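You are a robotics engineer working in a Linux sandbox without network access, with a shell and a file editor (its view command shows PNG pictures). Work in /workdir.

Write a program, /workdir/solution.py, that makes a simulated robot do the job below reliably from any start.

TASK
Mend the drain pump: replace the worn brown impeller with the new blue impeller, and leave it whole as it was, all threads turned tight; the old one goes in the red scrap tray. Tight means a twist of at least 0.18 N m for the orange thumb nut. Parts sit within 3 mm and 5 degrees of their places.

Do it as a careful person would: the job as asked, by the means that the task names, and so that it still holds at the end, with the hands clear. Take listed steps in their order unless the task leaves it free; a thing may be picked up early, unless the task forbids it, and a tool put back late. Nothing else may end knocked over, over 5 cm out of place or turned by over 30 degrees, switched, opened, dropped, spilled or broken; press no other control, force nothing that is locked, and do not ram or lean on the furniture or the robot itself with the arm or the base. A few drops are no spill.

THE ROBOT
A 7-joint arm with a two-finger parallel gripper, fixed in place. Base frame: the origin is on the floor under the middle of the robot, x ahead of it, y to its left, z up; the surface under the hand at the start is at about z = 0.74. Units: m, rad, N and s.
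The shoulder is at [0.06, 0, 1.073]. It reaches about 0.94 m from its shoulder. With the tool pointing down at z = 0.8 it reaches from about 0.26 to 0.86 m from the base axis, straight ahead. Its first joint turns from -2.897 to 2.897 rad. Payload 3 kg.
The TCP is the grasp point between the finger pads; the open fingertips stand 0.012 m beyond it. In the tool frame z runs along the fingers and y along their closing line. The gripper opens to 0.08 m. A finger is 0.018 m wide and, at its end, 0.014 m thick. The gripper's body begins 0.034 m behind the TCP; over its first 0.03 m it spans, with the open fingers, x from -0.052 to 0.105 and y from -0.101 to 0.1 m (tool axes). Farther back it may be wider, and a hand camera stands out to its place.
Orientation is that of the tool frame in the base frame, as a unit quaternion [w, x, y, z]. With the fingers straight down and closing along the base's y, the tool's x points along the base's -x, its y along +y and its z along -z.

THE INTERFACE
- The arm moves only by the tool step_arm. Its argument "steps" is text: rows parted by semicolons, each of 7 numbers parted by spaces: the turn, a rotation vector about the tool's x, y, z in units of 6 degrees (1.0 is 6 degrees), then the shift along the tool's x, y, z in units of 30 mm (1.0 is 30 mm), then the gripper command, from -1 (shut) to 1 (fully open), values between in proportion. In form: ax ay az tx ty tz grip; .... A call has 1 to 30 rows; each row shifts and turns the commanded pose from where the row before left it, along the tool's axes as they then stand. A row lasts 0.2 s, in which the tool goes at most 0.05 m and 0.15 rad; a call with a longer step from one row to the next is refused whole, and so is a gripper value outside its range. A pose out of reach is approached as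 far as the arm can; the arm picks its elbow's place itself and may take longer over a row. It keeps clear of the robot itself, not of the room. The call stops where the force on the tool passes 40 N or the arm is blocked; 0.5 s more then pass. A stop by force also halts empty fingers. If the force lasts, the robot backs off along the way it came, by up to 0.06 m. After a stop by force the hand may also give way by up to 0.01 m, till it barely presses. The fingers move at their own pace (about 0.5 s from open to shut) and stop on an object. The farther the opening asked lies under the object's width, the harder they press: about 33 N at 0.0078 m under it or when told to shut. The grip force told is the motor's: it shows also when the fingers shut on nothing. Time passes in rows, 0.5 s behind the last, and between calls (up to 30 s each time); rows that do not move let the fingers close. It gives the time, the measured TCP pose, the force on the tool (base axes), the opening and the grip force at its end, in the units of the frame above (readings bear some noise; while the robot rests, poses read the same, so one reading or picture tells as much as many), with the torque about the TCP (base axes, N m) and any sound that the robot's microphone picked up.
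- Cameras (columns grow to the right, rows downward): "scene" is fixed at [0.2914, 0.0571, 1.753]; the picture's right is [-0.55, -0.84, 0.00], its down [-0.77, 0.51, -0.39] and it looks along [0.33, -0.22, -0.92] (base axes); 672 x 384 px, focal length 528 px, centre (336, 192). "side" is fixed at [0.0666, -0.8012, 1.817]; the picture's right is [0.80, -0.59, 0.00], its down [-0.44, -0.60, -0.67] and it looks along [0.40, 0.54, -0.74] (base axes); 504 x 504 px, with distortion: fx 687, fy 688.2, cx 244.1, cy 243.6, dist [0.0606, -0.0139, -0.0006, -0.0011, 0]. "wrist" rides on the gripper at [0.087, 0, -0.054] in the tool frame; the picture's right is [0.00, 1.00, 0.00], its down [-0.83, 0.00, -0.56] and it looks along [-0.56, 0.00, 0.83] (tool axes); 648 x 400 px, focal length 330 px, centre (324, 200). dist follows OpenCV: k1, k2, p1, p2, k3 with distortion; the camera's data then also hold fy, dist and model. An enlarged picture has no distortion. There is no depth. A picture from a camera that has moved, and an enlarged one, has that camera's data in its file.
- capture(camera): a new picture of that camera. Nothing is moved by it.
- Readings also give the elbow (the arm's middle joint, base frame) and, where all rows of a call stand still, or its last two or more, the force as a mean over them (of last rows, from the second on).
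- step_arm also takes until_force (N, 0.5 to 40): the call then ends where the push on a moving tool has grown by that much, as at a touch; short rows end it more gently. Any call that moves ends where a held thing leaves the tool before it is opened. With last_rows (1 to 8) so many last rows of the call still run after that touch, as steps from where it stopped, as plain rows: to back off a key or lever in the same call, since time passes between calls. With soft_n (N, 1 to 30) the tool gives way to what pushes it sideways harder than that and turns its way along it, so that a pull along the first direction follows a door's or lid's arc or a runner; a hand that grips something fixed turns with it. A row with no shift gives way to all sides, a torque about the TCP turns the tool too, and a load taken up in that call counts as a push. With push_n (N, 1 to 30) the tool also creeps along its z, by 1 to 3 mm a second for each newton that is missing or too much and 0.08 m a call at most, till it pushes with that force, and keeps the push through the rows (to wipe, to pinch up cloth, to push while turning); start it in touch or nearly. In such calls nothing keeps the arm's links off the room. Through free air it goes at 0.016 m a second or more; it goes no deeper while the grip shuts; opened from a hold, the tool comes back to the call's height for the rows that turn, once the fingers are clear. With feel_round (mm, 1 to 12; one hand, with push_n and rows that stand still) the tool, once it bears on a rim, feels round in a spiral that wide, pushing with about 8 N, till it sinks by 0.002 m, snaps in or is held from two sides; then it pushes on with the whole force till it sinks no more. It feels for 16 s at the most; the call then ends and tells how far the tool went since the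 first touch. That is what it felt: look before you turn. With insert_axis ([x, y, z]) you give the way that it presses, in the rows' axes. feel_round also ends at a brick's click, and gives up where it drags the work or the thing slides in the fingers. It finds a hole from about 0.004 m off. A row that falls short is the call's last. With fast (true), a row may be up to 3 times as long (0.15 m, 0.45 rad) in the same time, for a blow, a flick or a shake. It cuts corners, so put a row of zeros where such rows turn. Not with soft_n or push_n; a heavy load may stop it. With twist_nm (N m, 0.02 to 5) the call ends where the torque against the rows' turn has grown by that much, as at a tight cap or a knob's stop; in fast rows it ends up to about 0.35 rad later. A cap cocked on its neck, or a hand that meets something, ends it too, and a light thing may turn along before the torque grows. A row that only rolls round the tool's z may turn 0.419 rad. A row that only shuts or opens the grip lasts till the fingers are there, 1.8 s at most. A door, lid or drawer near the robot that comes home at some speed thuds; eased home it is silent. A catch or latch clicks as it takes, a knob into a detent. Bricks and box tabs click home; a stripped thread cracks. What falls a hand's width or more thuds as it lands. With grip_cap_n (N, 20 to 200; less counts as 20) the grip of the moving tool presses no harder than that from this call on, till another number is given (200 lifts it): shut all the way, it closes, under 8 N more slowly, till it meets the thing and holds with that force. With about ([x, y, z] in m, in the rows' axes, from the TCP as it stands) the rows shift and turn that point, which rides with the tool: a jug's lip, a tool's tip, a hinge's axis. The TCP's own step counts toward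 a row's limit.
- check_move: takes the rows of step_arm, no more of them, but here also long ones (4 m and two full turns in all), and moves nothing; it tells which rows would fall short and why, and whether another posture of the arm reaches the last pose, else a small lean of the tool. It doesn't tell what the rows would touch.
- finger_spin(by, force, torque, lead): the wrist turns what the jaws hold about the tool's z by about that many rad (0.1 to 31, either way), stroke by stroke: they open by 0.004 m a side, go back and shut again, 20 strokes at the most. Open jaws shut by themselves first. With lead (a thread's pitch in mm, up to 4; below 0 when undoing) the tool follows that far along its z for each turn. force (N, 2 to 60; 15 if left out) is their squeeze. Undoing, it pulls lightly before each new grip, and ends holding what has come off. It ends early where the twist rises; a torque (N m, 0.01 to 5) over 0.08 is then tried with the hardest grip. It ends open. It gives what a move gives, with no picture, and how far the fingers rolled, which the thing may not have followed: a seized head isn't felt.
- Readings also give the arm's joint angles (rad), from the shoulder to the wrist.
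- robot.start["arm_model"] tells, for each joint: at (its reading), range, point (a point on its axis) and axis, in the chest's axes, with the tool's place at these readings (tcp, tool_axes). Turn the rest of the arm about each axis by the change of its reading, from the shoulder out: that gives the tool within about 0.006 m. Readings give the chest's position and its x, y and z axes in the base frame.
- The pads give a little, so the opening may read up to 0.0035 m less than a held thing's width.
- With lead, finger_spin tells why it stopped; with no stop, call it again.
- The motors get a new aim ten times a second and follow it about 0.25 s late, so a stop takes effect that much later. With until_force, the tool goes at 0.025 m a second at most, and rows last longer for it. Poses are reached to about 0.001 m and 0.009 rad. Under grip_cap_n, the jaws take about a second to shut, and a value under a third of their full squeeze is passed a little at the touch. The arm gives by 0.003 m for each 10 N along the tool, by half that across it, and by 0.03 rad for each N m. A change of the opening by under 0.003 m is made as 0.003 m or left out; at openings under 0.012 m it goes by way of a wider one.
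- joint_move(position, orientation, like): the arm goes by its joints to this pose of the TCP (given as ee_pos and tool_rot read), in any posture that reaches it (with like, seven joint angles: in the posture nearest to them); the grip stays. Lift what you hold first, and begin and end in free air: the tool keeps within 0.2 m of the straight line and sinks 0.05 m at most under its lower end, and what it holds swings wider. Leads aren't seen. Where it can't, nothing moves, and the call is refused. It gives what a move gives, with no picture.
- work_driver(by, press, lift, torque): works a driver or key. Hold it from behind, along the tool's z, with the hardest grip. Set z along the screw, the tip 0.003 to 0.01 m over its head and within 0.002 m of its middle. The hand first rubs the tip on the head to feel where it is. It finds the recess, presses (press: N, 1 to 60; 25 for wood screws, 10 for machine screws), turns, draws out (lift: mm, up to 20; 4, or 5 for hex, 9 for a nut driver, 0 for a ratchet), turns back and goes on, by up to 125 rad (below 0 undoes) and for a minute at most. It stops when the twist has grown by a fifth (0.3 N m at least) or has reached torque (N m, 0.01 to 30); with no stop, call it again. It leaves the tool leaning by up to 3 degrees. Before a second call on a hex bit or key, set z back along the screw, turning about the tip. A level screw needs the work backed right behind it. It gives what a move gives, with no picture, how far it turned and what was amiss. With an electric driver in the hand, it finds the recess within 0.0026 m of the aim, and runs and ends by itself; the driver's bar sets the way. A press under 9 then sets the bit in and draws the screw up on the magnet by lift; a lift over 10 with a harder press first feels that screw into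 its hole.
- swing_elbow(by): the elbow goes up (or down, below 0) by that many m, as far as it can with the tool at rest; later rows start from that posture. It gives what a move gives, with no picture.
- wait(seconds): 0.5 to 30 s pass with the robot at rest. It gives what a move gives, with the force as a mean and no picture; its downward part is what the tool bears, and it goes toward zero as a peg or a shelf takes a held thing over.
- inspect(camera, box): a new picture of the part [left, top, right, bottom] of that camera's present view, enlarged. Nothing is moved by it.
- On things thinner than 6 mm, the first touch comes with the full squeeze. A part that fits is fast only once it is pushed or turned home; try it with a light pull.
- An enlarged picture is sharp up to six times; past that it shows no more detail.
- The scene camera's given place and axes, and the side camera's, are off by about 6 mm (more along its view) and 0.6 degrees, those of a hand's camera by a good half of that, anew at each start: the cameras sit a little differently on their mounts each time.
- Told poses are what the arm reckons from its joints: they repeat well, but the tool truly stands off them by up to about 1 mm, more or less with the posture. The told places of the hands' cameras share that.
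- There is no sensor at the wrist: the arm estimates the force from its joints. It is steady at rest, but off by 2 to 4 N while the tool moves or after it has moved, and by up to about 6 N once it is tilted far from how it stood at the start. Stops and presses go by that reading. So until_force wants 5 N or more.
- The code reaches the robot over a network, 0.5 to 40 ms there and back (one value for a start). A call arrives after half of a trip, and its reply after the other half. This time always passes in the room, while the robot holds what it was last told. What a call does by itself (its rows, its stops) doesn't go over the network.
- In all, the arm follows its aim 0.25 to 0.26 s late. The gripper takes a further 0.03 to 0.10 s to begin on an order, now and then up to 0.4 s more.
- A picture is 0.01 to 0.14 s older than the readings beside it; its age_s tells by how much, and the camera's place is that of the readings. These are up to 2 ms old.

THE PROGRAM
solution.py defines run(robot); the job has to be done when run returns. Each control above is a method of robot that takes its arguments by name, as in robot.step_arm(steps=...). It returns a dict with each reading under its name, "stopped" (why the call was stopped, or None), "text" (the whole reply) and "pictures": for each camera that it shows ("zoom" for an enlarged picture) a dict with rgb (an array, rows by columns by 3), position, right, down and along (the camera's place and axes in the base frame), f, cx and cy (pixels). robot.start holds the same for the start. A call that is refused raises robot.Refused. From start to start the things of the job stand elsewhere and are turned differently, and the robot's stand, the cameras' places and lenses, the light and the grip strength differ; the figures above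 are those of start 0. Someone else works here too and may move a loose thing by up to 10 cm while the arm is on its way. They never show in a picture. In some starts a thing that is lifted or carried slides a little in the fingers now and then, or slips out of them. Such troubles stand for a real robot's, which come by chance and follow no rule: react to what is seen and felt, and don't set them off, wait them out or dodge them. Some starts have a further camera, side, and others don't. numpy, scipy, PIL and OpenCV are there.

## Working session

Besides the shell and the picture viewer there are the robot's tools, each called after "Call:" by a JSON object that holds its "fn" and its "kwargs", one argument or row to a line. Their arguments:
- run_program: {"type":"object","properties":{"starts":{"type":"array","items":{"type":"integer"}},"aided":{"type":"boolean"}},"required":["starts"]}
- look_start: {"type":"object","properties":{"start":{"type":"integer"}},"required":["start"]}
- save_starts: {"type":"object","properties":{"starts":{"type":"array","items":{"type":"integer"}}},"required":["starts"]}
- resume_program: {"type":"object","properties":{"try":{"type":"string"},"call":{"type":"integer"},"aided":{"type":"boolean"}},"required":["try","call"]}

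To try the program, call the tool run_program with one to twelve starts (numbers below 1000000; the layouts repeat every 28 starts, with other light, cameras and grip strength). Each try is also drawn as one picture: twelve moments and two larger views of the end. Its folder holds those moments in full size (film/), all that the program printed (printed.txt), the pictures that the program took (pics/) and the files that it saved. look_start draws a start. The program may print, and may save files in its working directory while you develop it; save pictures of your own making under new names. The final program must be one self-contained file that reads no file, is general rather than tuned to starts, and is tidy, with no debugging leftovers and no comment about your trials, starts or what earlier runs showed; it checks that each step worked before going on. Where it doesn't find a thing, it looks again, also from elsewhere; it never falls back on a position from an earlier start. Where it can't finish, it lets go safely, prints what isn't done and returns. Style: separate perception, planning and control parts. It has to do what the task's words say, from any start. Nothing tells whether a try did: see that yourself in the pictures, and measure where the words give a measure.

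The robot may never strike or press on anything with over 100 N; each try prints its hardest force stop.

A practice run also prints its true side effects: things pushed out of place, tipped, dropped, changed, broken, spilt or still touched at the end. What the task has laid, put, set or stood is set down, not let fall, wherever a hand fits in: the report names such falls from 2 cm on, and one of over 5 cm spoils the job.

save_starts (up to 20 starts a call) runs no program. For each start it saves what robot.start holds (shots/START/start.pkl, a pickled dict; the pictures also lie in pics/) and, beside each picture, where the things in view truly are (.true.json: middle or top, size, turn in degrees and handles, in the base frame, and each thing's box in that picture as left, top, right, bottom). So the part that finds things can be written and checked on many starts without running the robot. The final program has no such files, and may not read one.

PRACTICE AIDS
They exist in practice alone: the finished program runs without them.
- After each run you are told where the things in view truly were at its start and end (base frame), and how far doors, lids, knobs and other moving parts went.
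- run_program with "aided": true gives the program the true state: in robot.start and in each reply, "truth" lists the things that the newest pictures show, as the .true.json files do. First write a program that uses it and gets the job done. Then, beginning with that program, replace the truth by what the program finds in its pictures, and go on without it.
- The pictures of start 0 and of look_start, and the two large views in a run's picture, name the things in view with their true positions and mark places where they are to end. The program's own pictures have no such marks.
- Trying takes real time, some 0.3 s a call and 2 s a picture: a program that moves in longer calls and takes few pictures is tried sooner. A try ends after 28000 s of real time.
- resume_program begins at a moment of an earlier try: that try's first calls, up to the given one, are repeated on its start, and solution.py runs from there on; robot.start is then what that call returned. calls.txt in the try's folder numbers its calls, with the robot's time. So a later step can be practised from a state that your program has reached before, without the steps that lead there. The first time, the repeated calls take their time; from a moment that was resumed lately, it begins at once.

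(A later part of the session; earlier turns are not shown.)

```bash
cd /workdir && cat src/c_perception.py
```

```text
# =============================================================================
# Perception
# =============================================================================

# Colours are measured against the table's wood, which takes out the camera's cast: ranges of
# hue (degrees) and saturation in the plane of log(red / green) and log(blue / green), and of
# log brightness.
COLOURS = {
    "wood": ((-180, 180), (0, 0.075), (-1.2, 0.7)),
    "orange": ((-70, -24), (0.42, 3), (-2.8, 0.8)),
    "red": ((-20, 22), (0.38, 3), (-2.4, 0.5)),
    "blue": ((103, 152), (0.45, 3), (-3, 0)),
    "grey": ((102, 145), (0.1, 0.38), (-2.3, -0.22)),
    "black": ((-180, 180), (0, 0.35), (-5, -1.2)),
    "brown": ((-75, -25), (0.12, 0.5), (-2.8, -0.4)),
}
USUAL_WOOD = np.array([0.11, -0.21, 4.6])


class Fit(NamedTuple):
    frame: np.ndarray
    edges: float        # share of the model's visible edges that the picture shows
    colour: float       # share of its visible surface that has the right colour

    @property
    def good(self):
        return self.edges > 0.58 and self.colour > 0.35

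    @property
    def score(self):
        return self.edges + self.colour


class View:
    """A picture with its camera."""

    def __init__(self, picture, correction=np.eye(4), wood=USUAL_WOOD):
        axes = np.stack([picture["right"], picture["down"], picture["along"]], 1)
        self.told = pose(picture["position"], Rotation.from_matrix(axes).as_matrix())
        self.frame = self.told @ correction
        self.focal = picture["f"]
        self.centre = np.array([picture["cx"], picture["cy"]]) - 0.5
        self.rgb = np.asarray(picture["rgb"], np.float32)
        self.size = np.array(self.rgb.shape[1::-1])
        self.wood = wood
        self.fingers = []

    @property
    def eye(self):
        return origin(self.frame)

    @cached_property
    def tone(self):
        return cv2.GaussianBlur(np.log(self.rgb + 15), (0, 0), 0.8)

    @cached_property
    def hues(self):
        red, green, blue = cv2.split(np.log(cv2.GaussianBlur(self.rgb, (0, 0), 1.0) + 4))
        return np.dstack([red - green, blue - green, (red + green + blue) / 3])

    def mask(self, colour):
        red, blue, light = cv2.split(self.hues - self.wood)
        measures = np.degrees(np.arctan2(blue, red)), np.hypot(red, blue), light
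        return np.all([(low <= value) & (value <= high)
                       for value, (low, high) in zip(measures, COLOURS[colour])], 0)

    def project(self, points):
        local = apply(inverse(self.frame), points)
        return local[..., :2] / np.maximum(local[..., 2:], 1e-3) * self.focal + self.centre

    def ground(self, pixel, height):
        sight = self.frame[:3, :3] @ np.r_[(np.asarray(pixel) - self.centre) / self.focal, 1]
        return self.eye + sight * (height - self.eye[2]) / min(sight[2], -0.05)

    def scale(self, point):
        """Pixels to a metre at the point."""
        return self.focal / np.linalg.norm(point - self.eye)

    def inside(self, pixels, margin=3):
        return np.all((pixels > margin) & (pixels < self.size - 1 - margin), -1)

    def sees(self, points, blockers):
        return self.inside(self.project(points)) & ~hidden_by(blockers + self.fingers, points, self.eye)

    def sample(self, image, pixels):
        index = np.rint(pixels).astype(int)
        return image[np.clip(index[..., 1], 0, self.size[1] - 1), np.clip(index[..., 0], 0, self.size[0] - 1)]


def outline(view, solids, blockers, spacing):
    """Visible edge points of the solids, with the edges' normals in the picture."""
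    pieces = [(apply(solid.place, points), along @ solid.place[:3, :3].T) for solid in solids
              for points, along in solid.edges(apply(inverse(solid.place), view.eye), spacing)]
    points, along = (np.concatenate(column) for column in zip(*pieces))
    seen = view.sees(points, solids + blockers)
    points, along = points[seen], along[seen]
    tangents = unit(view.project(points + 1e-4 * along) - view.project(points))
    return points, tangents[:, ::-1] * [1, -1]


def patches(view, solids, blockers, spacing):
    """Visible surface points of the solids, by colour."""
    for colour in sorted({solid.colour for solid in solids if solid.colour}):
        points = surface_of([solid for solid in solids if solid.colour == colour], spacing)
        yield colour, points[view.sees(points, solids + blockers)]


def colour_share(view, solids, blockers):
    hits = [view.sample(view.mask(colour), view.project(points))
            for colour, points in patches(view, solids, blockers, 3 * MM)]
    hits = np.concatenate(hits)
    return float(hits.mean()) if len(hits) >= 10 else 1.0


def match_edges(view, solids, blockers, reach):
    """Seek each edge point across its edge.

    Returns the points, the way each has to move, how far, and how clear the edge is.
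    """
    points, normals = outline(view, solids, blockers, 1.5 * MM)
    if len(points) < 20:
        return points[:0], points[:0], np.zeros(0), np.zeros(0)
    pixels = view.project(points)
    span = max(2.0, reach * view.scale(points.mean(0)))
    steps = np.arange(-np.ceil(span) - 1, np.ceil(span) + 1.1, 0.5)
    profiles = 0
    for aside in (-1.5, 0, 1.5):
        start = pixels + aside * normals[:, ::-1] * [1, -1]
        spots = (start[:, None] + normals[:, None] * steps[:, None]).astype(np.float32)
        profiles += cv2.remap(view.tone, spots, None, cv2.INTER_CUBIC, borderMode=cv2.BORDER_REPLICATE) / 3
    slopes = np.linalg.norm(profiles[:, 2:] - profiles[:, :-2], axis=2)
    before, here, after, steps = slopes[:, :-2], slopes[:, 1:-1], slopes[:, 2:], steps[2:-2]
    peaks = (here >= after) & (here > before)
    best = np.argmax(peaks * np.sqrt(here) * np.exp(-0.85 * (steps / span) ** 2), 1)
    before, here, after = (values[np.arange(len(best)), best] for values in (before, here, after))
    offsets = steps[best] + 0.25 * np.clip((before - after) / (before - 2 * here + after - 1e-9), -2, 2)
    clarity = np.clip((here - 0.012) / 0.06, 0, 1) * peaks.any(1)
    depth = (points - view.eye) @ view.frame[:3, 2]
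    ways = np.c_[normals, -np.sum(normals * (pixels - view.centre), 1) / view.focal] @ view.frame[:3, :3].T
    return points, ways, offsets * depth / view.focal, clarity


def robust_step(jacobian, misses, clarity, reach, so_far):
    """One Gauss-Newton step for unknowns that are scaled to a unit prior."""
    step = np.zeros(len(so_far))
    for width in (0.7, 0.4, 0.3):
        weights = clarity / (1 + ((misses - jacobian @ step) / (width * reach)) ** 2) / MM ** 2
        normal = jacobian.T @ (jacobian * weights[:, None]) + np.eye(len(step))
        step = np.linalg.solve(normal, jacobian.T @ (weights * misses) - so_far)
    return step


def freedom(shift, rotation=(0, 0, 0), axes=np.eye(3)):
    """How far a frame may be off along and about three axes: one twist in each row."""
    return np.kron(np.eye(2), axes.T) * np.r_[shift, rotation][:, None]


def twisted(frame, twist):
    return shifted(turned(frame, twist[3:], origin(frame)), twist[:3])


ON_TABLE = freedom((0.01, 0.01, 0), (0, 0, 0.2))
REACHES = np.array([3, 2, 1.4, 1, 0.8, 0.7]) * MM


def judge(view, model, frame, blockers):
    solids = moved(model, frame)
    _, _, misses, clarity = match_edges(view, solids, blockers, REACHES[-1])
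    near = np.abs(misses) < max(0.55 * MM, 0.9 / view.scale(origin(frame)))
    edges = float(np.mean(near & (clarity > 0.15))) if len(misses) else 0.0
    return Fit(frame, edges, colour_share(view, solids, blockers))


def refine(view, model, frame, free, blockers=(), reaches=REACHES):
    """Move the model within its freedom until its edges lie on those of the picture."""
    blockers, start, state = list(blockers), frame, np.zeros(len(free))
    for reach in reaches:
        points, ways, misses, clarity = match_edges(view, moved(model, frame), blockers, reach)
        jacobian = np.c_[ways, np.cross(points - origin(frame), ways)] @ free.T
        state += robust_step(jacobian, misses, clarity, reach, state)
        frame = twisted(start, state @ free)
    return judge(view, model, frame, blockers)


def scan(view, model, frames, shifts, blockers=()):
    """The best of the frames, each tried at all the shifts, by blurred edges and by colour."""
    blockers = list(blockers)
    blur = max(0.8, 1.2 * MM * view.scale(origin(frames[0])))
    smooth = cv2.GaussianBlur(view.tone, (0, 0), blur)
    slopes = np.stack([cv2.Sobel(smooth, cv2.CV_32F, *order, ksize=1) for order in ((1, 0), (0, 1))], -1)
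    tensor = np.einsum("...ci,...cj->...ij", slopes, slopes) * (1.25 * blur) ** 2
    masks = {solid.colour: view.mask(solid.colour) for solid in model if solid.colour}
    best, best_score = frames[0], -np.inf
    for frame in frames:
        solids = moved(model, frame)
        points, normals = outline(view, solids, blockers, 4 * MM)
        if len(points) < 8:
            continue
        there = view.sample(tensor, view.project(points + shifts[:, None]))
        across = np.einsum("pi,spij,pj->sp", normals, there, normals)
        along = there[..., 0, 0] + there[..., 1, 1] - across
        contrast = np.sqrt(np.maximum(across - along, 0))
        scores = 2 * np.mean(contrast / (contrast + 0.2), 1)
        for colour, points in patches(view, solids, blockers, 5 * MM):
            if len(points):
                scores += view.sample(masks[colour], view.project(points + shifts[:, None])).mean(1) / len(masks)
        if scores.max() > best_score:
            best, best_score = shifted(frame, shifts[np.argmax(scores)]), scores.max()
    return best


def level_shifts(span, step=2.5 * MM):
    return lattice(spread(-span, span, step), spread(-span, span, step), [0.0])


def spins(frame, symmetry, step=0.1):
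    """The frame turned about its own axis to each angle that looks different."""
    if not symmetry:
        return [frame]
    return [frame @ spin(yaw) for yaw in spread(-np.pi / symmetry, np.pi / symmetry, step)]


def blobs(view, colour, height, least, most):
    """Middles of the patches of a colour whose area, lying at that height, is in a range."""
    mask = cv2.morphologyEx(view.mask(colour).astype(np.uint8), cv2.MORPH_OPEN, np.ones((2, 2), np.uint8))
    _, _, stats, middles = cv2.connectedComponentsWithStats(mask)
    points = []
    for area, middle in zip(stats[1:, cv2.CC_STAT_AREA], middles[1:]):
        point = view.ground(middle, height)
        depth = (point - view.eye) @ view.frame[:3, 2]
        area *= depth ** 3 / view.focal ** 2 / np.linalg.norm(point - view.eye)
        if least < area < most and depth < 1.5:
            points.append(point)
    return points


def best_of(fits):
    return max(fits, key=lambda fit: fit.score, default=None)


def spot_pump(view, model, nuts):
    """The pump anywhere in a picture, sought from the colour of its nuts, or else of its coil."""
    if nuts:
        colour, anchor = "orange", origin(nuts[0].seat) + 0.012 * UP
    else:
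        colour, anchor = "red", np.array([0, -0.045, 0.036])
    fits = []
    for point in blobs(view, colour, TABLE + anchor[2], 1.5e-4, 2.5e-3)[:12]:
        frames = [pose(point) @ spin(yaw) @ pose(-anchor) for yaw in spread(-np.pi, np.pi, 0.1)]
        first = refine(view, model, scan(view, model, frames, level_shifts(5 * MM)), ON_TABLE)
        fits += [first] + [refine(view, model, first.frame @ spin(yaw), ON_TABLE) for yaw in np.radians([120, 240])]
        if best_of(fits).edges > 0.8:
            break
    return best_of(fit for fit in fits if fit.good)


def track(view, model, frame, span, blockers=(), symmetry=0):
    """A model that stands near a known pose."""
    fit = refine(view, model, frame, ON_TABLE, blockers)
    if fit.edges < 0.8:
        start = scan(view, model, spins(frame, symmetry), level_shifts(span), blockers)
        fit = best_of([fit, refine(view, model, start, ON_TABLE, blockers)])
    return fit


def on_support(view, part, frame, span, blockers):
    """A part that stands near a known pose: on the table, in a tray or on the pump's plate."""
    fit = track(view, part.solids, frame, span, blockers, part.symmetry)
    if not fit.good:
        return fit
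    loose = refine(view, part.solids, fit.frame, freedom((0.01, 0.01, 0.006), (0, 0, 0.2)), blockers).frame
    height = min(TABLE + SUPPORTS, key=lambda height: abs(height - loose[2, 3]) + 0.3 * abs(height - frame[2, 3]))
    start = pose(view.ground(view.project(origin(loose)), height), loose[:3, :3])
    return refine(view, part.solids, start, ON_TABLE, blockers, REACHES[2:])


def on_seat(view, part, seat, blockers):
    """A part that is on the axis of its seat, but may stand higher or askew."""
    shifts = lattice([0.0], [0.0], spread(0, 0.01, 2 * MM))
    start = scan(view, part.solids, spins(seat, part.symmetry), shifts, blockers)
    free = freedom((0.0004, 0.0004, 0.003), (0.02, 0.02, 0.1))
    return best_of(refine(view, part.solids, frame, free, blockers) for frame in (seat, start))


def in_fingers(view, model, frame, hand):
    """A held model, which may have slid along the pads or swung between them."""
    axes = hand[:3, :3]
    free = freedom((0.002, 0.0005, 0.003), (0.015, 0.05, 0.03), axes)
    fit = refine(view, model, frame, free)
    if fit.edges < 0.8:
        shifts = lattice(spread(-0.008, 0.008, 2 * MM), [0.0], spread(-0.004, 0.012, 2 * MM)) @ axes.T
        frames = [turned(frame, angle * axes[:, 1], origin(hand)) for angle in spread(-0.45, 0.45, 0.15)]
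        fit = best_of([fit, refine(view, model, scan(view, model, frames, shifts), free)])
    return fit


def calibrate(views, model, frame):
    """The error in the hand camera's told place, and the pose of a model, from several views of it."""
    free = freedom((0.01, 0.01, 0.0003), (0, 0, 0.2))
    mount = freedom((0.004, 0.004, 0.005), (0.008, 0.008, 0.008))
    start, state, correction = frame, np.zeros(12), np.eye(4)
    for reach in np.array([6, 5, 4, 3, 2, 1.4, 1, 0.8, 0.7, 0.7]) * MM:
        rows = []
        for view in views:
            points, ways, misses, clarity = match_edges(view, moved(model, frame), [], reach)
            axes = view.frame[:3, :3]
            rows.append((np.c_[np.c_[ways, np.cross(points - origin(frame), ways)] @ free.T,
                               -np.c_[ways @ axes, np.cross(points - view.eye, ways) @ axes] @ mount.T],
                         misses, clarity))
        state += robust_step(*(np.concatenate(column) for column in zip(*rows)), reach, state)
        frame, correction = twisted(start, state[:6] @ free), twisted(np.eye(4), state[6:] @ mount)
        for view in views:
            view.frame = view.told @ correction
    return correction, frame


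def wood_colour(view, middle):
    """The colour of the table round a point on it."""
    points = np.array([middle + radius * ray(angle) for radius in (0.12, 0.14, 0.16)
                       for angle in spread(0, 2 * np.pi, 0.05)])
    pixels = view.project(points[view.sees(points, [])])
    return np.median(view.sample(view.hues, pixels), 0)


def bare_table(view):
    """Where the picture shows the table's top. The floor has a like hue, but is darker and beyond an edge."""
    sharp = ndimage.binary_dilation(np.linalg.norm(np.gradient(view.tone.mean(2)), axis=0) > 0.055)
    labels, count = ndimage.label(view.mask("wood") & ~sharp)
    regions = np.arange(count + 1)
    light = ndimage.mean(view.hues[..., 2], labels, regions) - view.wood[2]
    table = (regions > 0) & (np.bincount(labels.ravel()) > 1500) & (light > -0.45)
    return ndimage.binary_closing(table[labels], iterations=2)


def ground_share(view, place, radius, colour, blockers):
    """How much of what can be seen of a level disc has the colour."""
    offsets = level_shifts(radius, 3 * MM)
    points = place + offsets[np.linalg.norm(offsets, axis=1) <= radius]
    points = points[view.sees(points, blockers)]
    return float(view.sample(view.mask(colour), view.project(points)).mean()) if len(points) else 1.0


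def scrap_tray(view):
    """The frame of the red tray's floor, with x along its length, if the picture shows all of it."""
    count, labels, stats, _ = cv2.connectedComponentsWithStats(view.mask("red").astype(np.uint8))
    for label in sorted(range(1, count), key=lambda label: -stats[label, cv2.CC_STAT_AREA])[:4]:
        hull = cv2.convexHull(cv2.findNonZero((labels == label).astype(np.uint8)))[:, 0]
        rim = np.array([view.ground(pixel, TABLE + 0.026)[:2] for pixel in hull], np.float32)
        middle, sides, angle = cv2.minAreaRect(rim)
        if view.inside(hull, 1).all() and 0.105 < min(sides) < 0.145 and 0.125 < max(sides) < 0.17:
            yaw = np.radians(angle) + (np.pi / 2 if sides[1] > sides[0] else 0)
            return pose(at_height(middle, TABLE + TRAY_FLOOR)) @ spin(yaw)
    return None
```

```bash
cd /workdir && cat src/d_planning.py src/e_control.py
```

```text
# =============================================================================
# Planning
# =============================================================================

SHOULDER = np.array([0.06, 0.0, 1.073])
CRUISE = TABLE + PUMP_TOP + 0.05    # at this height of the TCP, the hand and its load pass over the pump
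LOOKOUT = TABLE + 0.34              # and at this height over all else on the table
MIDDLE_YAW = np.pi / 4              # hand's yaw against the arm's heading with the last joint at its middle
YAW_ROOM = 2.4


def heading(point):
    return bearing(point - SHOULDER)


def wrist_turn(hand):
    """How far the last joint is from its middle at this pose."""
    return wrap(yaw_of(hand) - heading(origin(hand)) - MIDDLE_YAW)


def overreach(hand):
    """By how much the wrist would be farther from the shoulder than the arm is long."""
    along, out = hand[:3, 2], ray(heading(origin(hand)))
    wrist = origin(hand) - 0.207 * along - 0.088 * unit(out - (out @ along) * along)
    return np.linalg.norm(wrist - SHOULDER) - 0.705


def within_reach(hand):
    for _ in range(3):
        hand = shifted(hand, -max(0, overreach(hand)) * ray(heading(origin(hand))))
    return hand


def outward_lean(point, angle):
    return angle * np.cross(ray(heading(point)), UP)


def raised_to(hand, height):
    return pose(at_height(origin(hand), height), hand[:3, :3])


def facing(point, turn_by=0.0, height=LOOKOUT):
    """A pose from which the hand camera has the point in the clear upper part of its picture."""
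    yaw = heading(point) + turn_by
    back = 0.42 * (height + 0.054 - point[2]) - 0.087
    return within_reach(hand_pose(at_height(point - back * ray(yaw), height), yaw))


def lookouts(point):
    """Poses from which to search round a point: from several sides, then farther afield."""
    radius = np.clip(flat_distance(point, SHOULDER), 0.42, 0.7)
    for aside, turns in ((0, (0, -1.4, 1.5, 3.0)), (0.45, (0, 1.5)), (-0.45, (0, -1.4)), (-0.9, (0,)), (0.9, (0,))):
        middle = at_height(SHOULDER + radius * ray(heading(point) + aside), TABLE)
        for turn_by in turns:
            yield facing(middle, turn_by)


def calibration_poses(pump):
    """Views of the pump from all sides, heights and both halves of the picture."""
    middle = origin(pump)
    for turn_by, aside, rise in ((-1.3, 0, 0), (0, 0.07, 0.01), (0, -0.07, 0.01), (1.1, 0, 0.07), (2.5, 0, 0)):
        yaw = heading(middle) + turn_by
        yield within_reach(hand_pose(at_height(middle + aside * ray(yaw + np.pi / 2), CRUISE + rise), yaw))


def yaw_between_studs(pump):
    """The handiest yaw at which the camera looks, and the fingers go down, between two studs."""
    return min(bearing(pump[:3, 0]) + STUD_ANGLES, key=lambda yaw: abs(wrap(yaw - heading(origin(pump)) - 0.3)))


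def yaw_facing_in(pump, stud):
    """The yaw at which the camera sees a stud with the pump behind it, or the nearest that the wrist allows."""
    natural = heading(stud) + MIDDLE_YAW
    return natural + np.clip(wrap(bearing(origin(pump) - stud) - natural), -YAW_ROOM + 0.2, YAW_ROOM - 0.2)


def grips_of(item):
    """Poses of the hand on an upright loose part, leant outward only as far as the reach needs."""
    point = apply(item.frame, item.part.grip * UP)
    yaws = bearing(item.frame[:3, 0]) + (STUD_ANGLES if item.part is COVER else spread(0, 2 * np.pi, 0.2))
    for angle in spread(0, 0.5, 0.1):
        hands = [hand_pose(point, yaw, outward_lean(point, angle)) for yaw in yaws]
        if overreach(hands[0]) < 0:
            return hands
    return []


def settings_of(item, place):
    """Poses of a held part on a level place, leant only as far as the reach needs."""
    for angle in spread(0, 0.5, 0.05):
        lifted = pose(place + item.part.radius * np.sin(angle) * UP, turn(outward_lean(place, angle)))
        hands = [lifted @ spin(yaw) @ inverse(item.grip) for yaw in spread(0, 2 * np.pi, 0.2)]
        hands = [hand for hand in hands if overreach(hand) < 0]
        if len(hands) > 8:
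            return hands
    return []


def place_in_tray(tray, part):
    """The tray's middle, or a place nearer the robot if the tray is far off."""
    room = TRAY_INSIDE / 2 - part.radius - 0.008
    places = apply(tray, lattice(spread(-room[0], room[0], 0.004), spread(-room[1], room[1], 0.004), [0.0]))
    beyond = np.maximum(np.linalg.norm((places - SHOULDER)[:, :2], axis=1) - 0.76, 0)
    return places[np.argmin(3 * beyond + np.linalg.norm(places - origin(tray), axis=1))]


class Bench:
    """A map of the table round the pump, for choosing places and keeping the hand clear."""

    CELL, HALF = 5 * MM, 0.7

    def __init__(self, middle):
        axis = np.arange(-self.HALF, self.HALF, self.CELL)
        self.shape = (len(axis), len(axis))
        self.points = lattice(middle[0] + axis, middle[1] + axis, [TABLE])
        self.bare = np.zeros(len(self.points), bool)

    def add(self, view):
        pixels = view.project(self.points)
        self.bare |= view.inside(pixels) & view.sample(bare_table(view), pixels)

    def strike_out(self, place, radius):
        self.bare &= np.linalg.norm((self.points - place)[:, :2], axis=1) > radius

    def _cells(self, points):
        index = np.rint((points[:, :2] - self.points[0, :2]) / self.CELL).astype(int)
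        return np.ravel_multi_index(index.T, self.shape, mode="clip")

    def _heights(self, obstacles, margins):
        heights = np.full(len(self.points), TABLE)
        points = surface_of(obstacles, 3 * MM)
        np.maximum.at(heights, self._cells(points), points[:, 2])
        return [ndimage.maximum_filter(heights.reshape(self.shape), 2 * cells + 1).ravel() for cells in margins]

    def clearest(self, hands, opening, obstacles):
        """Of these poses, the one that keeps best clear of things known and unknown; None if all would hit."""
        close, wide = self._heights(obstacles, (1, 4))
        shape = surface_of(PALM + finger_solids(opening), 6 * MM)
        far = np.linalg.norm(shape[:, :2], axis=1) > 0.08
        best, best_cost = None, np.inf
        for hand in hands:
            points = apply(hand, shape)
            cells, height = self._cells(points), points[:, 2]
            if abs(wrist_turn(hand)) > YAW_ROOM or np.any(height < close[cells] + 2 * MM):
                continue
            cost = (np.sum(height < wide[cells] + 2 * MM) + 0.15 * np.sum(far & ~self.bare[cells])
                    + 8 * abs(wrist_turn(hand) + 0.4))
            if cost < best_cost:
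                best, best_cost = hand, cost
        return best

    def parking(self, part, pump, others):
        """A bare place near the pump with room for the hand, or None."""
        def distance(point):
            return np.linalg.norm((self.points - point)[:, :2], axis=1)

        room = ndimage.distance_transform_edt(self.bare.reshape(self.shape)).ravel() * self.CELL - part.radius
        from_pump, from_arm = distance(origin(pump)), distance(SHOULDER)
        usable = (room > 0.03) & (from_pump > 0.18) & (from_arm > 0.3) & (from_arm < 0.72)
        for other in others:
            usable &= distance(origin(other.frame)) > part.radius + other.part.radius + 0.045
        cost = from_pump + 2 * np.maximum(0.07 - room, 0) + 0.3 * np.abs(from_arm - 0.48)
        return self.points[usable][np.argmin(cost[usable])] if usable.any() else None


# =============================================================================
# Control
# =============================================================================

FULL_OPENING = 0.08
STROKE = 4.5        # how far the wrist rolls with one grip on a nut
ROLL_STEP = 0.41


class Setback(Exception):
    """A step did not work."""


class Arm:
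    """Moves of the hand. Each returns why it stopped early: "touch", "twist", "lost", "blocked" or None."""

    def __init__(self, robot):
        self.robot, self.reading, self.asked = robot, robot.start, FULL_OPENING
        self.middle_roll = float(np.mean(robot.start["arm_model"]["range"][6]))

    @property
    def pose(self):
        w, x, y, z = self.reading["tool_rot"]
        return pose(self.reading["ee_pos"], Rotation.from_quat([x, y, z, w]).as_matrix())

    @property
    def gap(self):
        return self.reading["finger_gap"]

    @property
    def roll(self):
        """The last joint's angle from the middle of its range; clockwise from above."""
        return self.reading["joint angles"][6] - self.middle_roll

    @property
    def twist(self):
        return self.reading["moment"][2]

    def row(self, rotvec=(0, 0, 0), shift=(0, 0, 0)):
        return np.r_[np.divide(rotvec, np.radians(6)), np.divide(shift, 0.03), 2 * self.asked / FULL_OPENING - 1]

    def jaw_row(self, opening):
        self.asked = min(opening, FULL_OPENING)
        return self.row()

    def roll_rows(self, angle, step=ROLL_STEP):
        count = int(np.ceil(abs(angle) / step))
        return [self.row(angle / count * UP) for _ in range(count)]

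    def send(self, rows, **options):
        for first in range(0, len(rows), 30):
            steps = "; ".join(" ".join(f"{value:.4f}" for value in row) for row in rows[first:first + 30])
            self.reading = self.robot.step_arm(steps=steps, **options)
            reason = self.reading["stopped"]
            if reason:
                kinds = {"left the tool": "lost", "as much as was asked": "touch", "torque grew": "twist"}
                return next((kind for words, kind in kinds.items() if words in reason), "blocked")
        return None

    def move(self, target, step=0.04, **options):
        """Go straight to a pose, rolling the way round that keeps the last joint in its range."""
        start = self.pose
        yaw, lean, shift = yaw_of(start), lean_of(start), origin(target) - origin(start)
        roll = self.roll + wrap(heading(origin(target)) - heading(origin(start)))
        swing = roll + wrap(yaw_of(target) - yaw - roll)
        tip = lean_of(target) - lean
        count = max(1, int(np.ceil(max(np.linalg.norm(shift) / step, np.hypot(swing, np.linalg.norm(tip)) / 0.14))))
        way = [hand_pose(origin(start) + share * shift, yaw + share * swing, lean + share * tip)
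               for share in np.linspace(0, 1, count + 1)]
        steps = [inverse(before) @ after for before, after in zip(way, way[1:])]
        return self.send([self.row(rotvec_of(step[:3, :3]), origin(step)) for step in steps], **options)

    def miss(self, target):
        """How far the hand is from a pose, as the error of a point 4 cm from the TCP."""
        error = inverse(self.pose) @ target
        return np.linalg.norm(np.r_[origin(error), 0.04 * rotvec_of(error[:3, :3])])

    def jaws(self, opening, **options):
        return self.send([self.jaw_row(opening)], **options)

    def regrip(self, roll, rise=0.0, press=0.0, **options):
        """Let go of a nut, roll the wrist to an angle, and take the nut again."""
        rows = [self.jaw_row(NUT.opening), self.row(shift=-rise * UP)] + self.roll_rows(roll - self.roll)
        stop = self.send(rows + [self.row(), self.jaw_row(NUT.squeeze), self.row(shift=press * UP)], **options)
        if stop or abs(self.gap - NUT.width) > 0.004:
            raise Setback("the fingers did not close on the nut")


class Eyes:
    """The hand camera."""

    def __init__(self, robot, arm):
        self.robot, self.arm = robot, arm
        self.whole = View(robot.start["pictures"]["wrist"])
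        self.mount = inverse(arm.pose) @ self.whole.told
        self.correction, self.wood = np.eye(4), USUAL_WOOD

    def _box(self, point, radius):
        self.whole.frame = self.arm.pose @ self.mount @ self.correction
        pixel, half = self.whole.project(point), radius * self.whole.scale(point)
        low, high = np.maximum(pixel - half, 0), np.minimum(pixel + half, self.whole.size)
        return [int(value) for value in (*low, *high)] if np.all(high - low > 30) else None

    def look(self, point=None, radius=None):
        """A new picture: the whole view, or an enlarged one round a point."""
        box = None if point is None else self._box(point, radius)
        if box:
            picture = self.robot.inspect(camera="wrist", box=box)["pictures"]["zoom"]
        else:
            picture = self.robot.capture(camera="wrist")["pictures"]["wrist"]
        view = View(picture, self.correction, self.wood)
        view.fingers = moved(finger_solids(self.arm.gap), self.arm.pose)
        return view
```

```bash
cd /workdir && cat src/f_job.py dev/trace.py
```

```text
# =============================================================================
# The job
# =============================================================================

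TIGHT = 0.26            # twist to reach; the task asks for 0.18
TIGHTENING_GRIP = 28    # at this squeeze the pads slip on a nut before its thread can come to harm


class Repair:
    """What is known of the work, and the steps that change it."""

    def __init__(self, robot):
        self.robot = robot
        self.arm = Arm(robot)
        self.eyes = Eyes(robot, self.arm)
        self.nuts = [new_item(NUT, angle) for angle in STUD_ANGLES]
        self.cover, self.ring, self.worn = new_item(COVER), new_item(RING), new_item(WORN)
        self.spare = new_item(SPARE, fitted=False)
        self.items = self.nuts + [self.cover, self.ring, self.worn, self.spare]
        self.pump = self.tray = self.bench = self.held = None

    # ---- what is where -------------------------------------------------------

    def fitted_solids(self, parts):
        return [solid for item in self.items if item.fitted and item.part in parts for solid in item.solids(item.seat)]

    def pump_model(self):
        return PUMP_BODY + self.fitted_solids((NUT, COVER, RING))

    def loose(self, but=None):
        return [item for item in self.items
                if not item.fitted and item.frame is not None and item not in (but, self.held)]

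    def load(self):
        return self.held.solids(self.arm.pose @ self.held.grip) if self.held else []

    def surroundings(self, item):
        """All known solids but those of one item."""
        solids = moved(PUMP_BODY, self.pump) + (moved(TRAY_WALLS, self.tray) if self.tray is not None else [])
        for other in self.items:
            if other.fitted and other is not item:
                solids += other.solids(self.pump @ other.seat)
        return solids + [solid for other in self.loose(but=item) for solid in other.solids()]

    # ---- moving --------------------------------------------------------------

    def move(self, target, **options):
        """Move the hand; returns whether it stopped at a touch."""
        for _ in range(4):
            stop = self.arm.move(target, **options)
            if stop == "blocked":
                raise Setback("the hand was blocked")
            if stop != "lost":
                return stop == "touch"
            if self.held:
                self.see_load(self.eyes.look())
        raise Setback("the grip does not hold")

    def settle(self, target):
        for _ in range(5):
            if self.arm.miss(target) < 0.35 * MM:
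                return
            self.move(target)

    def rise(self, height=CRUISE):
        if self.arm.pose[2, 3] < height - 0.003:
            self.move(within_reach(raised_to(self.arm.pose, height)), step=0.03)

    def travel(self, target):
        """Go up, across and down to a pose at or above the cruising height."""
        self.rise(target[2, 3])
        if self.arm.pose[2, 3] > target[2, 3] + 0.01:
            self.move(within_reach(raised_to(target, self.arm.pose[2, 3])))
        self.move(target)
        self.move(target)

    def hover(self, hand):
        self.travel(within_reach(raised_to(hand, CRUISE)))

    def lower(self, hand, force, slack=0.0):
        """Go gently down to a pose, or past it by the slack; returns how far above it the hand stopped."""
        goal = shifted(hand, -slack * UP)
        while self.move(goal, step=0.004 if force > 6 else 0.0015, until_force=force):
            height = self.arm.pose[2, 3]
            if height < hand[2, 3] + 1.5 * MM:
                break
            self.move(shifted(self.arm.pose, 0.003 * UP))
            if self.move(goal, step=0.0015, until_force=force) and self.arm.pose[2, 3] > height - MM:
                break
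        return self.arm.pose[2, 3] - hand[2, 3]

    # ---- looking -------------------------------------------------------------

    def search(self, what, near, spot):
        """Look from one lookout after another until spot(view) gives something."""
        for hand in lookouts(near):
            self.travel(hand)
            found = spot(self.eyes.look())
            if found is not None:
                return found
        raise Setback(f"the {what} was not found")

    def find_pump(self, near):
        nuts = [nut for nut in self.nuts if nut.fitted]
        self.pump = self.search("pump", near, lambda view: spot_pump(view, self.pump_model(), nuts)).frame

    def see_pump(self, view):
        """Bring the pump's pose up to date. The cover and the ring have play, so they only guide the fit."""
        blockers = self.load() + [solid for item in self.loose() for solid in item.solids()]
        fit = track(view, self.pump_model(), self.pump, 0.01, blockers)
        if fit.edges < 0.58:
            self.find_pump(origin(self.pump))
            raise Setback("the pump was not where it had been")
        blockers += moved(self.fitted_solids((COVER, RING, WORN, SPARE)), fit.frame)
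        self.pump = refine(view, PUMP_BODY + self.fitted_solids((NUT,)), fit.frame, ON_TABLE, blockers,
                           REACHES[2:]).frame

    def see_seated(self, view, item):
        """How far above its seat an item stands, or None if it is not straight over it."""
        seat = self.pump @ item.seat
        fit = on_seat(view, item.part, seat, self.surroundings(item))
        if not fit.good or flat_distance(origin(fit.frame), origin(seat)) > 2 * MM or tilt_of(fit.frame) > 0.06:
            return None
        item.frame = pose(origin(fit.frame)) @ spin(bearing(fit.frame[:3, 0]))
        return fit.frame[2, 3] - seat[2, 3]

    def see_loose(self, view, item, span):
        fit = on_support(view, item.part, item.frame, span, self.surroundings(item))
        if fit.good:
            item.frame = fit.frame
        return fit.good

    def see_load(self, view):
        """Bring the held item's place in the fingers up to date."""
        item, hand = self.held, self.arm.pose
        squash = np.diag([1, min(1, self.arm.gap / RING.width) if item.part is RING else 1, 1, 1])
        solids = moved(item.part.solids, inverse(item.grip) @ squash @ item.grip if item.part is RING else np.eye(4))
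        fit = in_fingers(view, solids, hand @ item.grip, hand)
        if not fit.good or abs(self.arm.gap - item.part.width) > 0.008:
            self.held, item.frame = None, pose(at_height(origin(hand), TABLE)) @ spin(bearing(fit.frame[:3, 0]))
            raise Setback(f"the {item.part.name} is not in the fingers")
        item.grip = inverse(hand) @ fit.frame

    def spot_item(self, view, item, near):
        """An item anywhere in a picture: patches of its colour are enlarged and tried, the nearest first."""
        part, others = item.part, self.surroundings(item)
        area = np.pi * part.radius ** 2
        twins = [self.pump @ other.seat if other.fitted else other.frame
                 for other in self.items if other.part is part and other is not item]
        points = blobs(view, part.colour, TABLE + 0.4 * part.height, 0.12 * area, 3 * area)
        for point in sorted(points, key=lambda point: flat_distance(point, near))[:6]:
            pixel = view.project(point)
            if any(flat_distance(view.ground(pixel, twin[2, 3] + 0.01), origin(twin)) < 0.012 for twin in twins):
                continue
            close = self.eyes.look(point, part.radius + 0.03)
            fit = on_support(close, part, pose(at_height(point, TABLE)), 0.015, others)
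            if fit.good and fit.edges > 0.7:
                return fit
        return None

    def find_item(self, item):
        near = origin(self.pump if item.frame is None else item.frame)
        item.frame = self.search(item.part.name, near, lambda view: self.spot_item(view, item, near)).frame

    def find_tray(self):
        if self.tray is not None:
            self.travel(facing(origin(self.tray), height=CRUISE + 0.06))
            tray = scrap_tray(self.eyes.look())
            if tray is not None:
                self.tray = tray
                return
        self.tray = self.search("scrap tray", origin(self.pump if self.tray is None else self.tray), scrap_tray)

    def survey(self):
        """Find the pump, calibrate the camera on it, and map the table."""
        scene = View(self.robot.capture(camera="scene")["pictures"]["scene"])
        hint = spot_pump(scene, self.pump_model(), self.nuts)
        self.find_pump(origin(hint.frame) if hint else scene.ground(scene.centre, TABLE))
        self.eyes.wood = wood_colour(self.eyes.look(), origin(self.pump))
        views = []
        for hand in calibration_poses(self.pump):
            self.travel(hand)
            views.append(self.eyes.look(origin(self.pump) + 0.1 * UP, 0.08))
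        correction, self.pump = calibrate(views, self.pump_model(), self.pump)
        if not all(judge(view, self.pump_model(), self.pump, []).edges > 0.7 for view in views):
            raise Setback("the views of the pump do not agree")
        self.eyes.correction = correction
        self.bench = Bench(origin(self.pump))
        middle = origin(self.pump) - 0.08 * ray(heading(origin(self.pump)))
        for turn_by in (2.9, 1.5, 0, -1.5):
            self.travel(within_reach(hand_pose(at_height(middle, LOOKOUT), heading(middle) + turn_by)))
            view = self.eyes.look()
            self.bench.add(view)
            if self.tray is None:
                self.tray = scrap_tray(view)
            if self.spare.frame is None and (fit := self.spot_item(view, self.spare, origin(self.pump))):
                self.spare.frame = fit.frame

    # ---- taking hold ---------------------------------------------------------

    def straddle(self, hand, opening):
        """Bring the open fingers down to a pose."""
        self.arm.jaws(opening)
        above = shifted(hand, 0.028 * UP)
        self.move(above, step=0.03)
        self.move(above)
        if self.lower(hand, 8) > 2 * MM:
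            raise Setback("the fingers met something on their way down")
        self.settle(hand)

    def reach_fitted(self, item, yaw):
        """Put the open fingers round a fitted item; returns how far above its seat it stands."""
        self.hover(hand_pose(origin(self.pump @ item.seat), yaw))
        view = self.eyes.look(origin(self.pump) + 0.09 * UP, 0.09)
        item.fitted = item.part is not NUT
        item.frame = self.pump @ item.seat
        try:
            self.see_pump(view)
        finally:
            item.fitted = True
        if self.see_seated(view, item) is None:
            item.fitted = False
            raise Setback(f"the {item.part.name} is not on its seat")
        self.straddle(hand_pose(origin(item.frame) + item.part.grip * UP, yaw), item.part.opening)
        view = self.eyes.look()
        fit = refine(view, item.part.solids, item.frame, freedom((0.001, 0.001, 0.0001), (0, 0, 0.05)),
                     self.surroundings(item), REACHES[1:])
        if fit.good:
            item.frame = fit.frame
            self.settle(hand_pose(origin(item.frame) + item.part.grip * UP, yaw))
        return item.frame[2, 3] - (self.pump @ item.seat)[2, 3]

    def reach_loose(self, item):
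        """Put the open fingers round a loose item, wherever it has got to."""
        part = item.part
        opening = max(part.opening, 0.04)
        for attempt in range(3):
            if attempt or item.frame is None:
                self.find_item(item)
            hand = self.bench.clearest(grips_of(item), opening, self.surroundings(item))
            if hand is None:
                continue
            self.hover(hand)
            offset = inverse(item.frame) @ hand
            if self.see_loose(self.eyes.look(origin(item.frame) + 0.01 * UP, part.radius + 0.03), item, 0.015):
                break
        else:
            raise Setback(f"there is no way to take the {part.name}")

        def on_item():
            yaw = yaw_of(item.frame @ offset if part is COVER else hand)
            return hand_pose(apply(item.frame, part.grip * UP), yaw, lean_of(hand))

        self.straddle(on_item(), opening)
        if not self.see_loose(self.eyes.look(), item, 0.005):
            raise Setback(f"the {part.name} is not between the fingers")
        self.settle(on_item())

    def take(self, item):
        """Close the fingers on an item."""
        self.arm.jaws(item.part.squeeze, grip_cap_n=200)
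        if abs(self.arm.gap - item.part.width) > 0.006:
            raise Setback(f"the fingers did not close on the {item.part.name}")
        item.grip = inverse(self.arm.pose) @ item.frame
        self.held, item.fitted = item, False

    def draw_off(self, item):
        """Lift the held item gently off the pump; returns False if it holds on."""
        start = self.arm.pose
        if self.move(shifted(start, 0.008 * UP), step=0.002, until_force=7):
            self.move(start)
            self.arm.jaws(item.part.opening)
            self.held, item.fitted = None, True
            return False
        self.move(shifted(start, 0.028 * UP), step=0.01)
        return True

    def unscrew(self, nut):
        stud = origin(self.pump @ nut.seat)
        height = self.reach_fitted(nut, heading(stud) + MIDDLE_YAW - STROKE / 2)
        lead = THREAD_PITCH * STROKE / (2 * np.pi)
        rise = 0.0
        for _ in range(max(2, int(np.ceil((THREAD_LENGTH + MM - height) / lead)))):
            self.arm.regrip(STROKE / 2, rise, grip_cap_n=200)
            if self.arm.send(self.arm.roll_rows(-STROKE)):
                raise Setback("the nut does not turn")
            rise = np.clip(THREAD_LENGTH - height, 0, lead)
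            height += rise
        nut.frame = pose(at_height(origin(self.arm.pose), stud[2] + THREAD_LENGTH))

    def hold(self, item):
        """Have the item in the fingers, above the pump's height, and know how it sits there."""
        if self.held is not item:
            if not item.fitted:
                self.reach_loose(item)
                self.take(item)
                self.move(shifted(self.arm.pose, 0.015 * UP), step=0.008)
            else:
                if item.part is NUT:
                    self.unscrew(item)
                else:
                    self.reach_fitted(item, yaw_between_studs(self.pump))
                self.take(item)
                if not self.draw_off(item):
                    raise Setback(f"the {item.part.name} does not come off")
        self.rise()
        self.see_load(self.eyes.look())

    # ---- putting down --------------------------------------------------------

    def release(self):
        item, self.held = self.held, None
        self.arm.jaws(item.part.opening)
        self.move(shifted(self.arm.pose, 0.03 * UP), step=0.015)

    def set_down(self, place, ground):
        """Stand the held item on a place that shows the colour of the ground."""
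        item = self.held
        part = item.part
        hand = self.bench.clearest(settings_of(item, place), part.opening, self.surroundings(item))
        if hand is None:
            self.bench.strike_out(place, 0.01)
            raise Setback(f"there is no room to set the {part.name} down")
        goal = hand @ item.grip
        self.hover(hand)
        view = self.eyes.look()
        self.see_load(view)
        if ground_share(view, place, part.radius + 0.006, ground, self.load() + self.surroundings(item)) < 0.8:
            self.bench.strike_out(place, part.radius)
            raise Setback(f"the place for the {part.name} is taken")
        hand = shifted(hand, origin(goal) - origin(hand @ item.grip))
        self.move(shifted(hand, 0.018 * UP), step=0.03)
        if self.lower(hand, 5, slack=0.003) > 0.012:
            self.bench.strike_out(place, part.radius)
            raise Setback(f"the {part.name} met something on its way down")
        goal = self.arm.pose @ item.grip
        item.frame = pose(at_height(origin(goal), place[2])) @ spin(bearing(goal[:3, 0]))
        self.release()
        self.rise(self.arm.pose[2, 3] + 0.05)
        if not self.see_loose(self.eyes.look(origin(item.frame) + 0.01 * UP, part.radius + 0.03), item, 0.012):
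            raise Setback(f"the {part.name} does not stand where it was put")

    def park(self, item):
        self.hold(item)
        place = self.bench.parking(item.part, self.pump, self.loose())
        if place is None:
            raise Setback(f"there is no free place for the {item.part.name}")
        self.set_down(place, "wood")

    def scrap(self, item):
        self.hold(item)
        self.find_tray()
        self.set_down(place_in_tray(self.tray, item.part), "red")
        if not self.in_tray(item):
            raise Setback(f"the {item.part.name} is not in the scrap tray")

    def in_tray(self, item):
        return bool(np.all(np.abs(origin(inverse(self.tray) @ item.frame)[:2]) < TRAY_INSIDE / 2 - 0.012))

    # ---- fitting -------------------------------------------------------------

    def sits_well(self, item):
        """Whether the held item is straight and deep enough in the fingers to be fitted."""
        point, axis = apply(item.grip, item.part.grip * UP), item.grip[:3, 2]
        return np.hypot(*axis[:2]) < 0.05 and abs(point[0]) < 0.003 and -0.003 < point[2] < 0.005

    def hand_over_seat(self, item, yaw, height):
        """The pose at which the held item is over its seat, with its foot at a height above the table."""
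        seat = self.pump @ item.seat
        hand = hand_pose(origin(seat), yaw)
        if item.part is COVER:
            hand = turned(hand, wrap(bearing(seat[:3, 0]) - bearing((hand @ item.grip)[:3, 0]), 2 * np.pi / 3) * UP,
                          origin(seat))
        return shifted(hand, at_height(origin(seat), TABLE + height) - origin(hand @ item.grip))

    def insert(self, item):
        """Put an item on its seat; a nut as far as it goes without turning."""
        part = item.part
        self.hold(item)
        stud = origin(self.pump @ item.seat)
        yaw = yaw_facing_in(self.pump, stud) if part is NUT else yaw_between_studs(self.pump)
        self.hover(hand_pose(stud, yaw))
        for height in (part.entry + 0.012, part.entry + 0.003, part.entry + 0.003):
            view = self.eyes.look()
            self.see_load(view)
            if not self.sits_well(item):
                self.park(item)
                raise Setback(f"the {part.name} had slid in the fingers")
            self.see_pump(view)
            hand = self.hand_over_seat(item, yaw, height)
            self.move(hand, step=0.015) if self.arm.miss(hand) > 0.005 else None
            self.settle(hand)
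        rest = part.seat + (THREAD_LENGTH if part is NUT else 0)
        if self.lower(self.hand_over_seat(item, yaw, rest), 5, slack=0.002) > 1.5 * MM:
            self.move(hand, step=0.01)
            raise Setback(f"the {part.name} did not go down on its seat")
        item.frame = self.arm.pose @ item.grip
        if part is NUT:
            self.arm.jaws(part.opening)
            self.held, item.fitted = None, True
            return
        self.release()
        self.rise()
        view = self.eyes.look(origin(self.pump) + 0.09 * UP, 0.07)
        self.see_pump(view)
        height = self.see_seated(view, item)
        item.fitted = height is not None
        if height is None or height > 1.8 * MM:
            raise Setback(f"the {part.name} does not sit right")

    def screw_down(self, nut):
        """Run a nut down its stud until it holds the twist."""
        stud = origin(self.pump @ nut.seat)
        height = self.see_seated(self.eyes.look(), nut) if self.arm.pose[2, 3] < CRUISE - 0.02 else None
        if height is None:
            height = self.reach_fitted(nut, yaw_facing_in(self.pump, stud))
        self.settle(hand_pose(origin(nut.frame) + NUT.grip * UP, yaw_of(self.arm.pose)))
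        lead = THREAD_PITCH * STROKE / (2 * np.pi)
        for _ in range(18):
            press = np.clip(height, 0, lead)
            height -= press
            self.arm.regrip(-STROKE / 2, press=press, grip_cap_n=TIGHTENING_GRIP)
            stop = self.arm.send(self.arm.roll_rows(STROKE, ROLL_STEP if height > 0 else 0.2), twist_nm=TIGHT + 0.04)
            if stop == "twist":
                loaded = self.arm.twist
                self.arm.jaws(NUT.opening)
                if loaded - self.arm.twist > TIGHT:
                    return
            elif stop:
                raise Setback("the hand was stopped while it turned the nut")
        raise Setback("the nut does not get tight")

    def fasten(self, nut):
        if not nut.fitted:
            self.insert(nut)
        self.screw_down(nut)
        self.rise()
        view = self.eyes.look(origin(self.pump) + 0.09 * UP, 0.09)
        self.see_pump(view)
        height = self.see_seated(view, nut)
        if height is None or height > 1.5 * MM:
            self.park(nut)
            raise Setback("the nut was tight before it was down")

    # ---- the whole -----------------------------------------------------------

    def steps(self):
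        yield "find the pump", self.survey, ()
        for number, nut in enumerate(self.nuts, 1):
            yield f"take off nut {number}", self.park, (nut,)
        yield "take off the cover", self.park, (self.cover,)
        yield "take out the seal ring", self.park, (self.ring,)
        yield "put the worn impeller in the scrap tray", self.scrap, (self.worn,)
        yield "fit the new impeller", self.insert, (self.spare,)
        yield "fit the seal ring", self.insert, (self.ring,)
        yield "fit the cover", self.insert, (self.cover,)
        for number, nut in enumerate(self.nuts, 1):
            yield f"tighten nut {number}", self.fasten, (nut,)

    def back_off(self):
        if not self.held and self.arm.asked < self.arm.gap + 0.004:
            self.arm.jaws(self.arm.gap + 0.008)
        self.rise()

    def persist(self, step, arguments, tries=6):
        """Do a step, beginning it again after a setback; returns the last setback if it never worked."""
        trouble = None
        for _ in range(tries):
            try:
                if trouble:
                    self.back_off()
                step(*arguments)
                return None
            except Setback as setback:
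                trouble = setback
        return trouble

    def withdraw(self):
        """Set down what is still held and lift the hand clear."""
        if self.held:
            self.persist(self.park, (self.held,), tries=2)
        self.persist(self.back_off, (), tries=2)
        self.persist(self.rise, (CRUISE + 0.05,), tries=2)


def run(robot):
    repair = Repair(robot)
    steps = list(repair.steps())
    for index, (name, step, arguments) in enumerate(steps):
        trouble = repair.persist(step, arguments)
        if trouble:
            repair.withdraw()
            print(f"Stopped: {trouble}. Not done: " + "; ".join(name for name, _, _ in steps[index:]) + ".")
            return
    repair.withdraw()
    print("The impeller is replaced, the nuts are tight and the worn impeller is in the scrap tray.")


# ---- development tracing (not part of the final program) ----
import pickle as _pk, time as _tm, traceback as _tb
_log = open('log.txt', 'w'); _S = dict(n=0, t=0.0, truth=[], views=[], depth=0, call=0)
def _p(*a):
    _log.write('%6.1f c%d ' % (_S['t'], _S['call']) + ' '.join(str(x) for x in a) + '\n'); _log.flush()
def _f(F):
    return '[%.1f %.1f %.1f y%.1f t%.1f]' % (*(origin(F) * 1000), np.degrees(bearing(F[:3, 0])), np.degrees(tilt_of(F)))
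class _Robot:
    def __init__(s, r): s.r = r; s.start = r.start; s.Refused = r.Refused
    def __getattr__(s, name):
        def call(**k):
            out = getattr(s.r, name)(**k); _S['call'] += 1; _S['t'] = out.get('t', _S['t'])
            if name == 'step_arm':
                snd = [l for l in out['text'].split('\n') if 'sound' in l.lower() or 'thud' in l or 'crack' in l]
                _p('    arm', k['steps'].count(';') + 1, {a: b for a, b in k.items() if a != 'steps'} or '', out['ee_pos'], 'F', out['ft_force'], 'Mz', out['moment'][2], 'gap', out['finger_gap'], out['grip_force'], 'q7', out['joint angles'][6], 'STOP ' + out['stopped'][:70] if out['stopped'] else '', *snd)
            if out.get('truth'): _S['truth'] = out['truth']
            return out
        return call
_look = Eyes.look
def _look2(self, *a):
    v = _look(self, *a); v.n = _S['call']
    _S['views'].append(dict(n=v.n, told=v.told, frame=v.frame, f=v.focal, centre=v.centre, wood=v.wood, hand=self.arm.pose, gap=self.arm.gap, truth=_S['truth'], fits=[], pump=_S['job'].pump, items=[(i.part.name, i.seat, i.fitted, i.frame, i.grip if i is _S['job'].held else None) for i in _S['job'].items]))
    cv2.imwrite('v%d.jpg' % v.n, v.rgb[:, :, ::-1].astype(np.uint8), [cv2.IMWRITE_JPEG_QUALITY, 97, cv2.IMWRITE_JPEG_SAMPLING_FACTOR, cv2.IMWRITE_JPEG_SAMPLING_FACTOR_444])
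    _p('   look', v.n, 'f%.0f' % v.focal); return v
Eyes.look = _look2
def _wrapfit(name):
    g = globals()[name]
    def h(view, model, *a, **k):
        t = _tm.process_time(); r = g(view, model, *a, **k)
        what = model.name if isinstance(model, Part) else len(model)
        _p('   ', name, what, 'none' if r is None else '%s e%.2f c%.2f' % (_f(r.frame), r.edges, r.colour), '%.1fs' % (_tm.process_time() - t))
        if r is not None and _S['views']: _S['views'][-1]['fits'].append((name, what, r.frame))
        return r
    globals()[name] = h
for _n in ('spot_pump', 'track', 'on_support', 'on_seat', 'in_fingers'): _wrapfit(_n)
def _truth(item):
    key = {'thumb nut': 'nut', 'cover': 'cover', 'seal ring': 'seal', 'worn impeller': 'brown', 'new impeller': 'blue imp', 'pump': 'pump body'}[item]
    return [(t['centre'], t['yaw'], t['tilt']) for t in _S['truth'] if key in t['name'] and 'centre' in t]
def _wrapjob(name):
    g = getattr(Repair, name)
    def h(self, *a, **k):
        _S['job'] = self; item = next((x for x in a if isinstance(x, Item)), self.held)
        if name not in ('see_pump', 'see_load', 'see_seated'): _p('>', name, item.part.name if item else '')
        try: r = g(self, *a, **k)
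        except Setback as e:
            if not hasattr(e, 'said'): e.said = 1; _p('!! SETBACK in', name, e, _truth(item.part.name) if item else '')
            raise
        if name == 'see_load':
            G = item.grip; _p('   LOAD', item.part.name, np.round(apply(G, item.part.grip * UP) * 1000, 2), 'tilt', np.round(np.degrees(G[:2, 2]), 1), _truth(item.part.name) if item.part is not NUT else '')
        if name == 'see_pump': _p('   PUMP', _f(self.pump), _truth('pump'))
        if name == 'see_seated': _p('   SEAT', item.part.name, r if r is None else round(r * 1000, 2))
        if name == 'survey':
            C = self.eyes.correction; _p('CAL', np.round(origin(C) * 1000, 2), np.round(np.degrees(rotvec_of(C[:3, :3])), 2), 'wood', np.round(self.eyes.wood, 2), 'pump', _f(self.pump), 'tray', None if self.tray is None else _f(self.tray), 'spare', None if self.spare.frame is None else _f(self.spare.frame))
            cv2.imwrite('bench.png', self.bench.bare.reshape(self.bench.shape)[::-1, ::-1].astype(np.uint8) * 255)
        return r
    setattr(Repair, name, h)
for _n in 'survey find_pump find_item find_tray reach_fitted reach_loose take draw_off unscrew set_down park scrap insert screw_down fasten see_pump see_load see_seated back_off withdraw'.split(): _wrapjob(_n)
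_run = run
def run(robot):
    try: _run(_Robot(robot))
    except Exception:
        _p('!! CRASH', _tb.format_exc()); raise
    finally:
        _pk.dump(_S['views'], open('views.pkl', 'wb')); _p('END cpu %.0f' % _tm.process_time())
```

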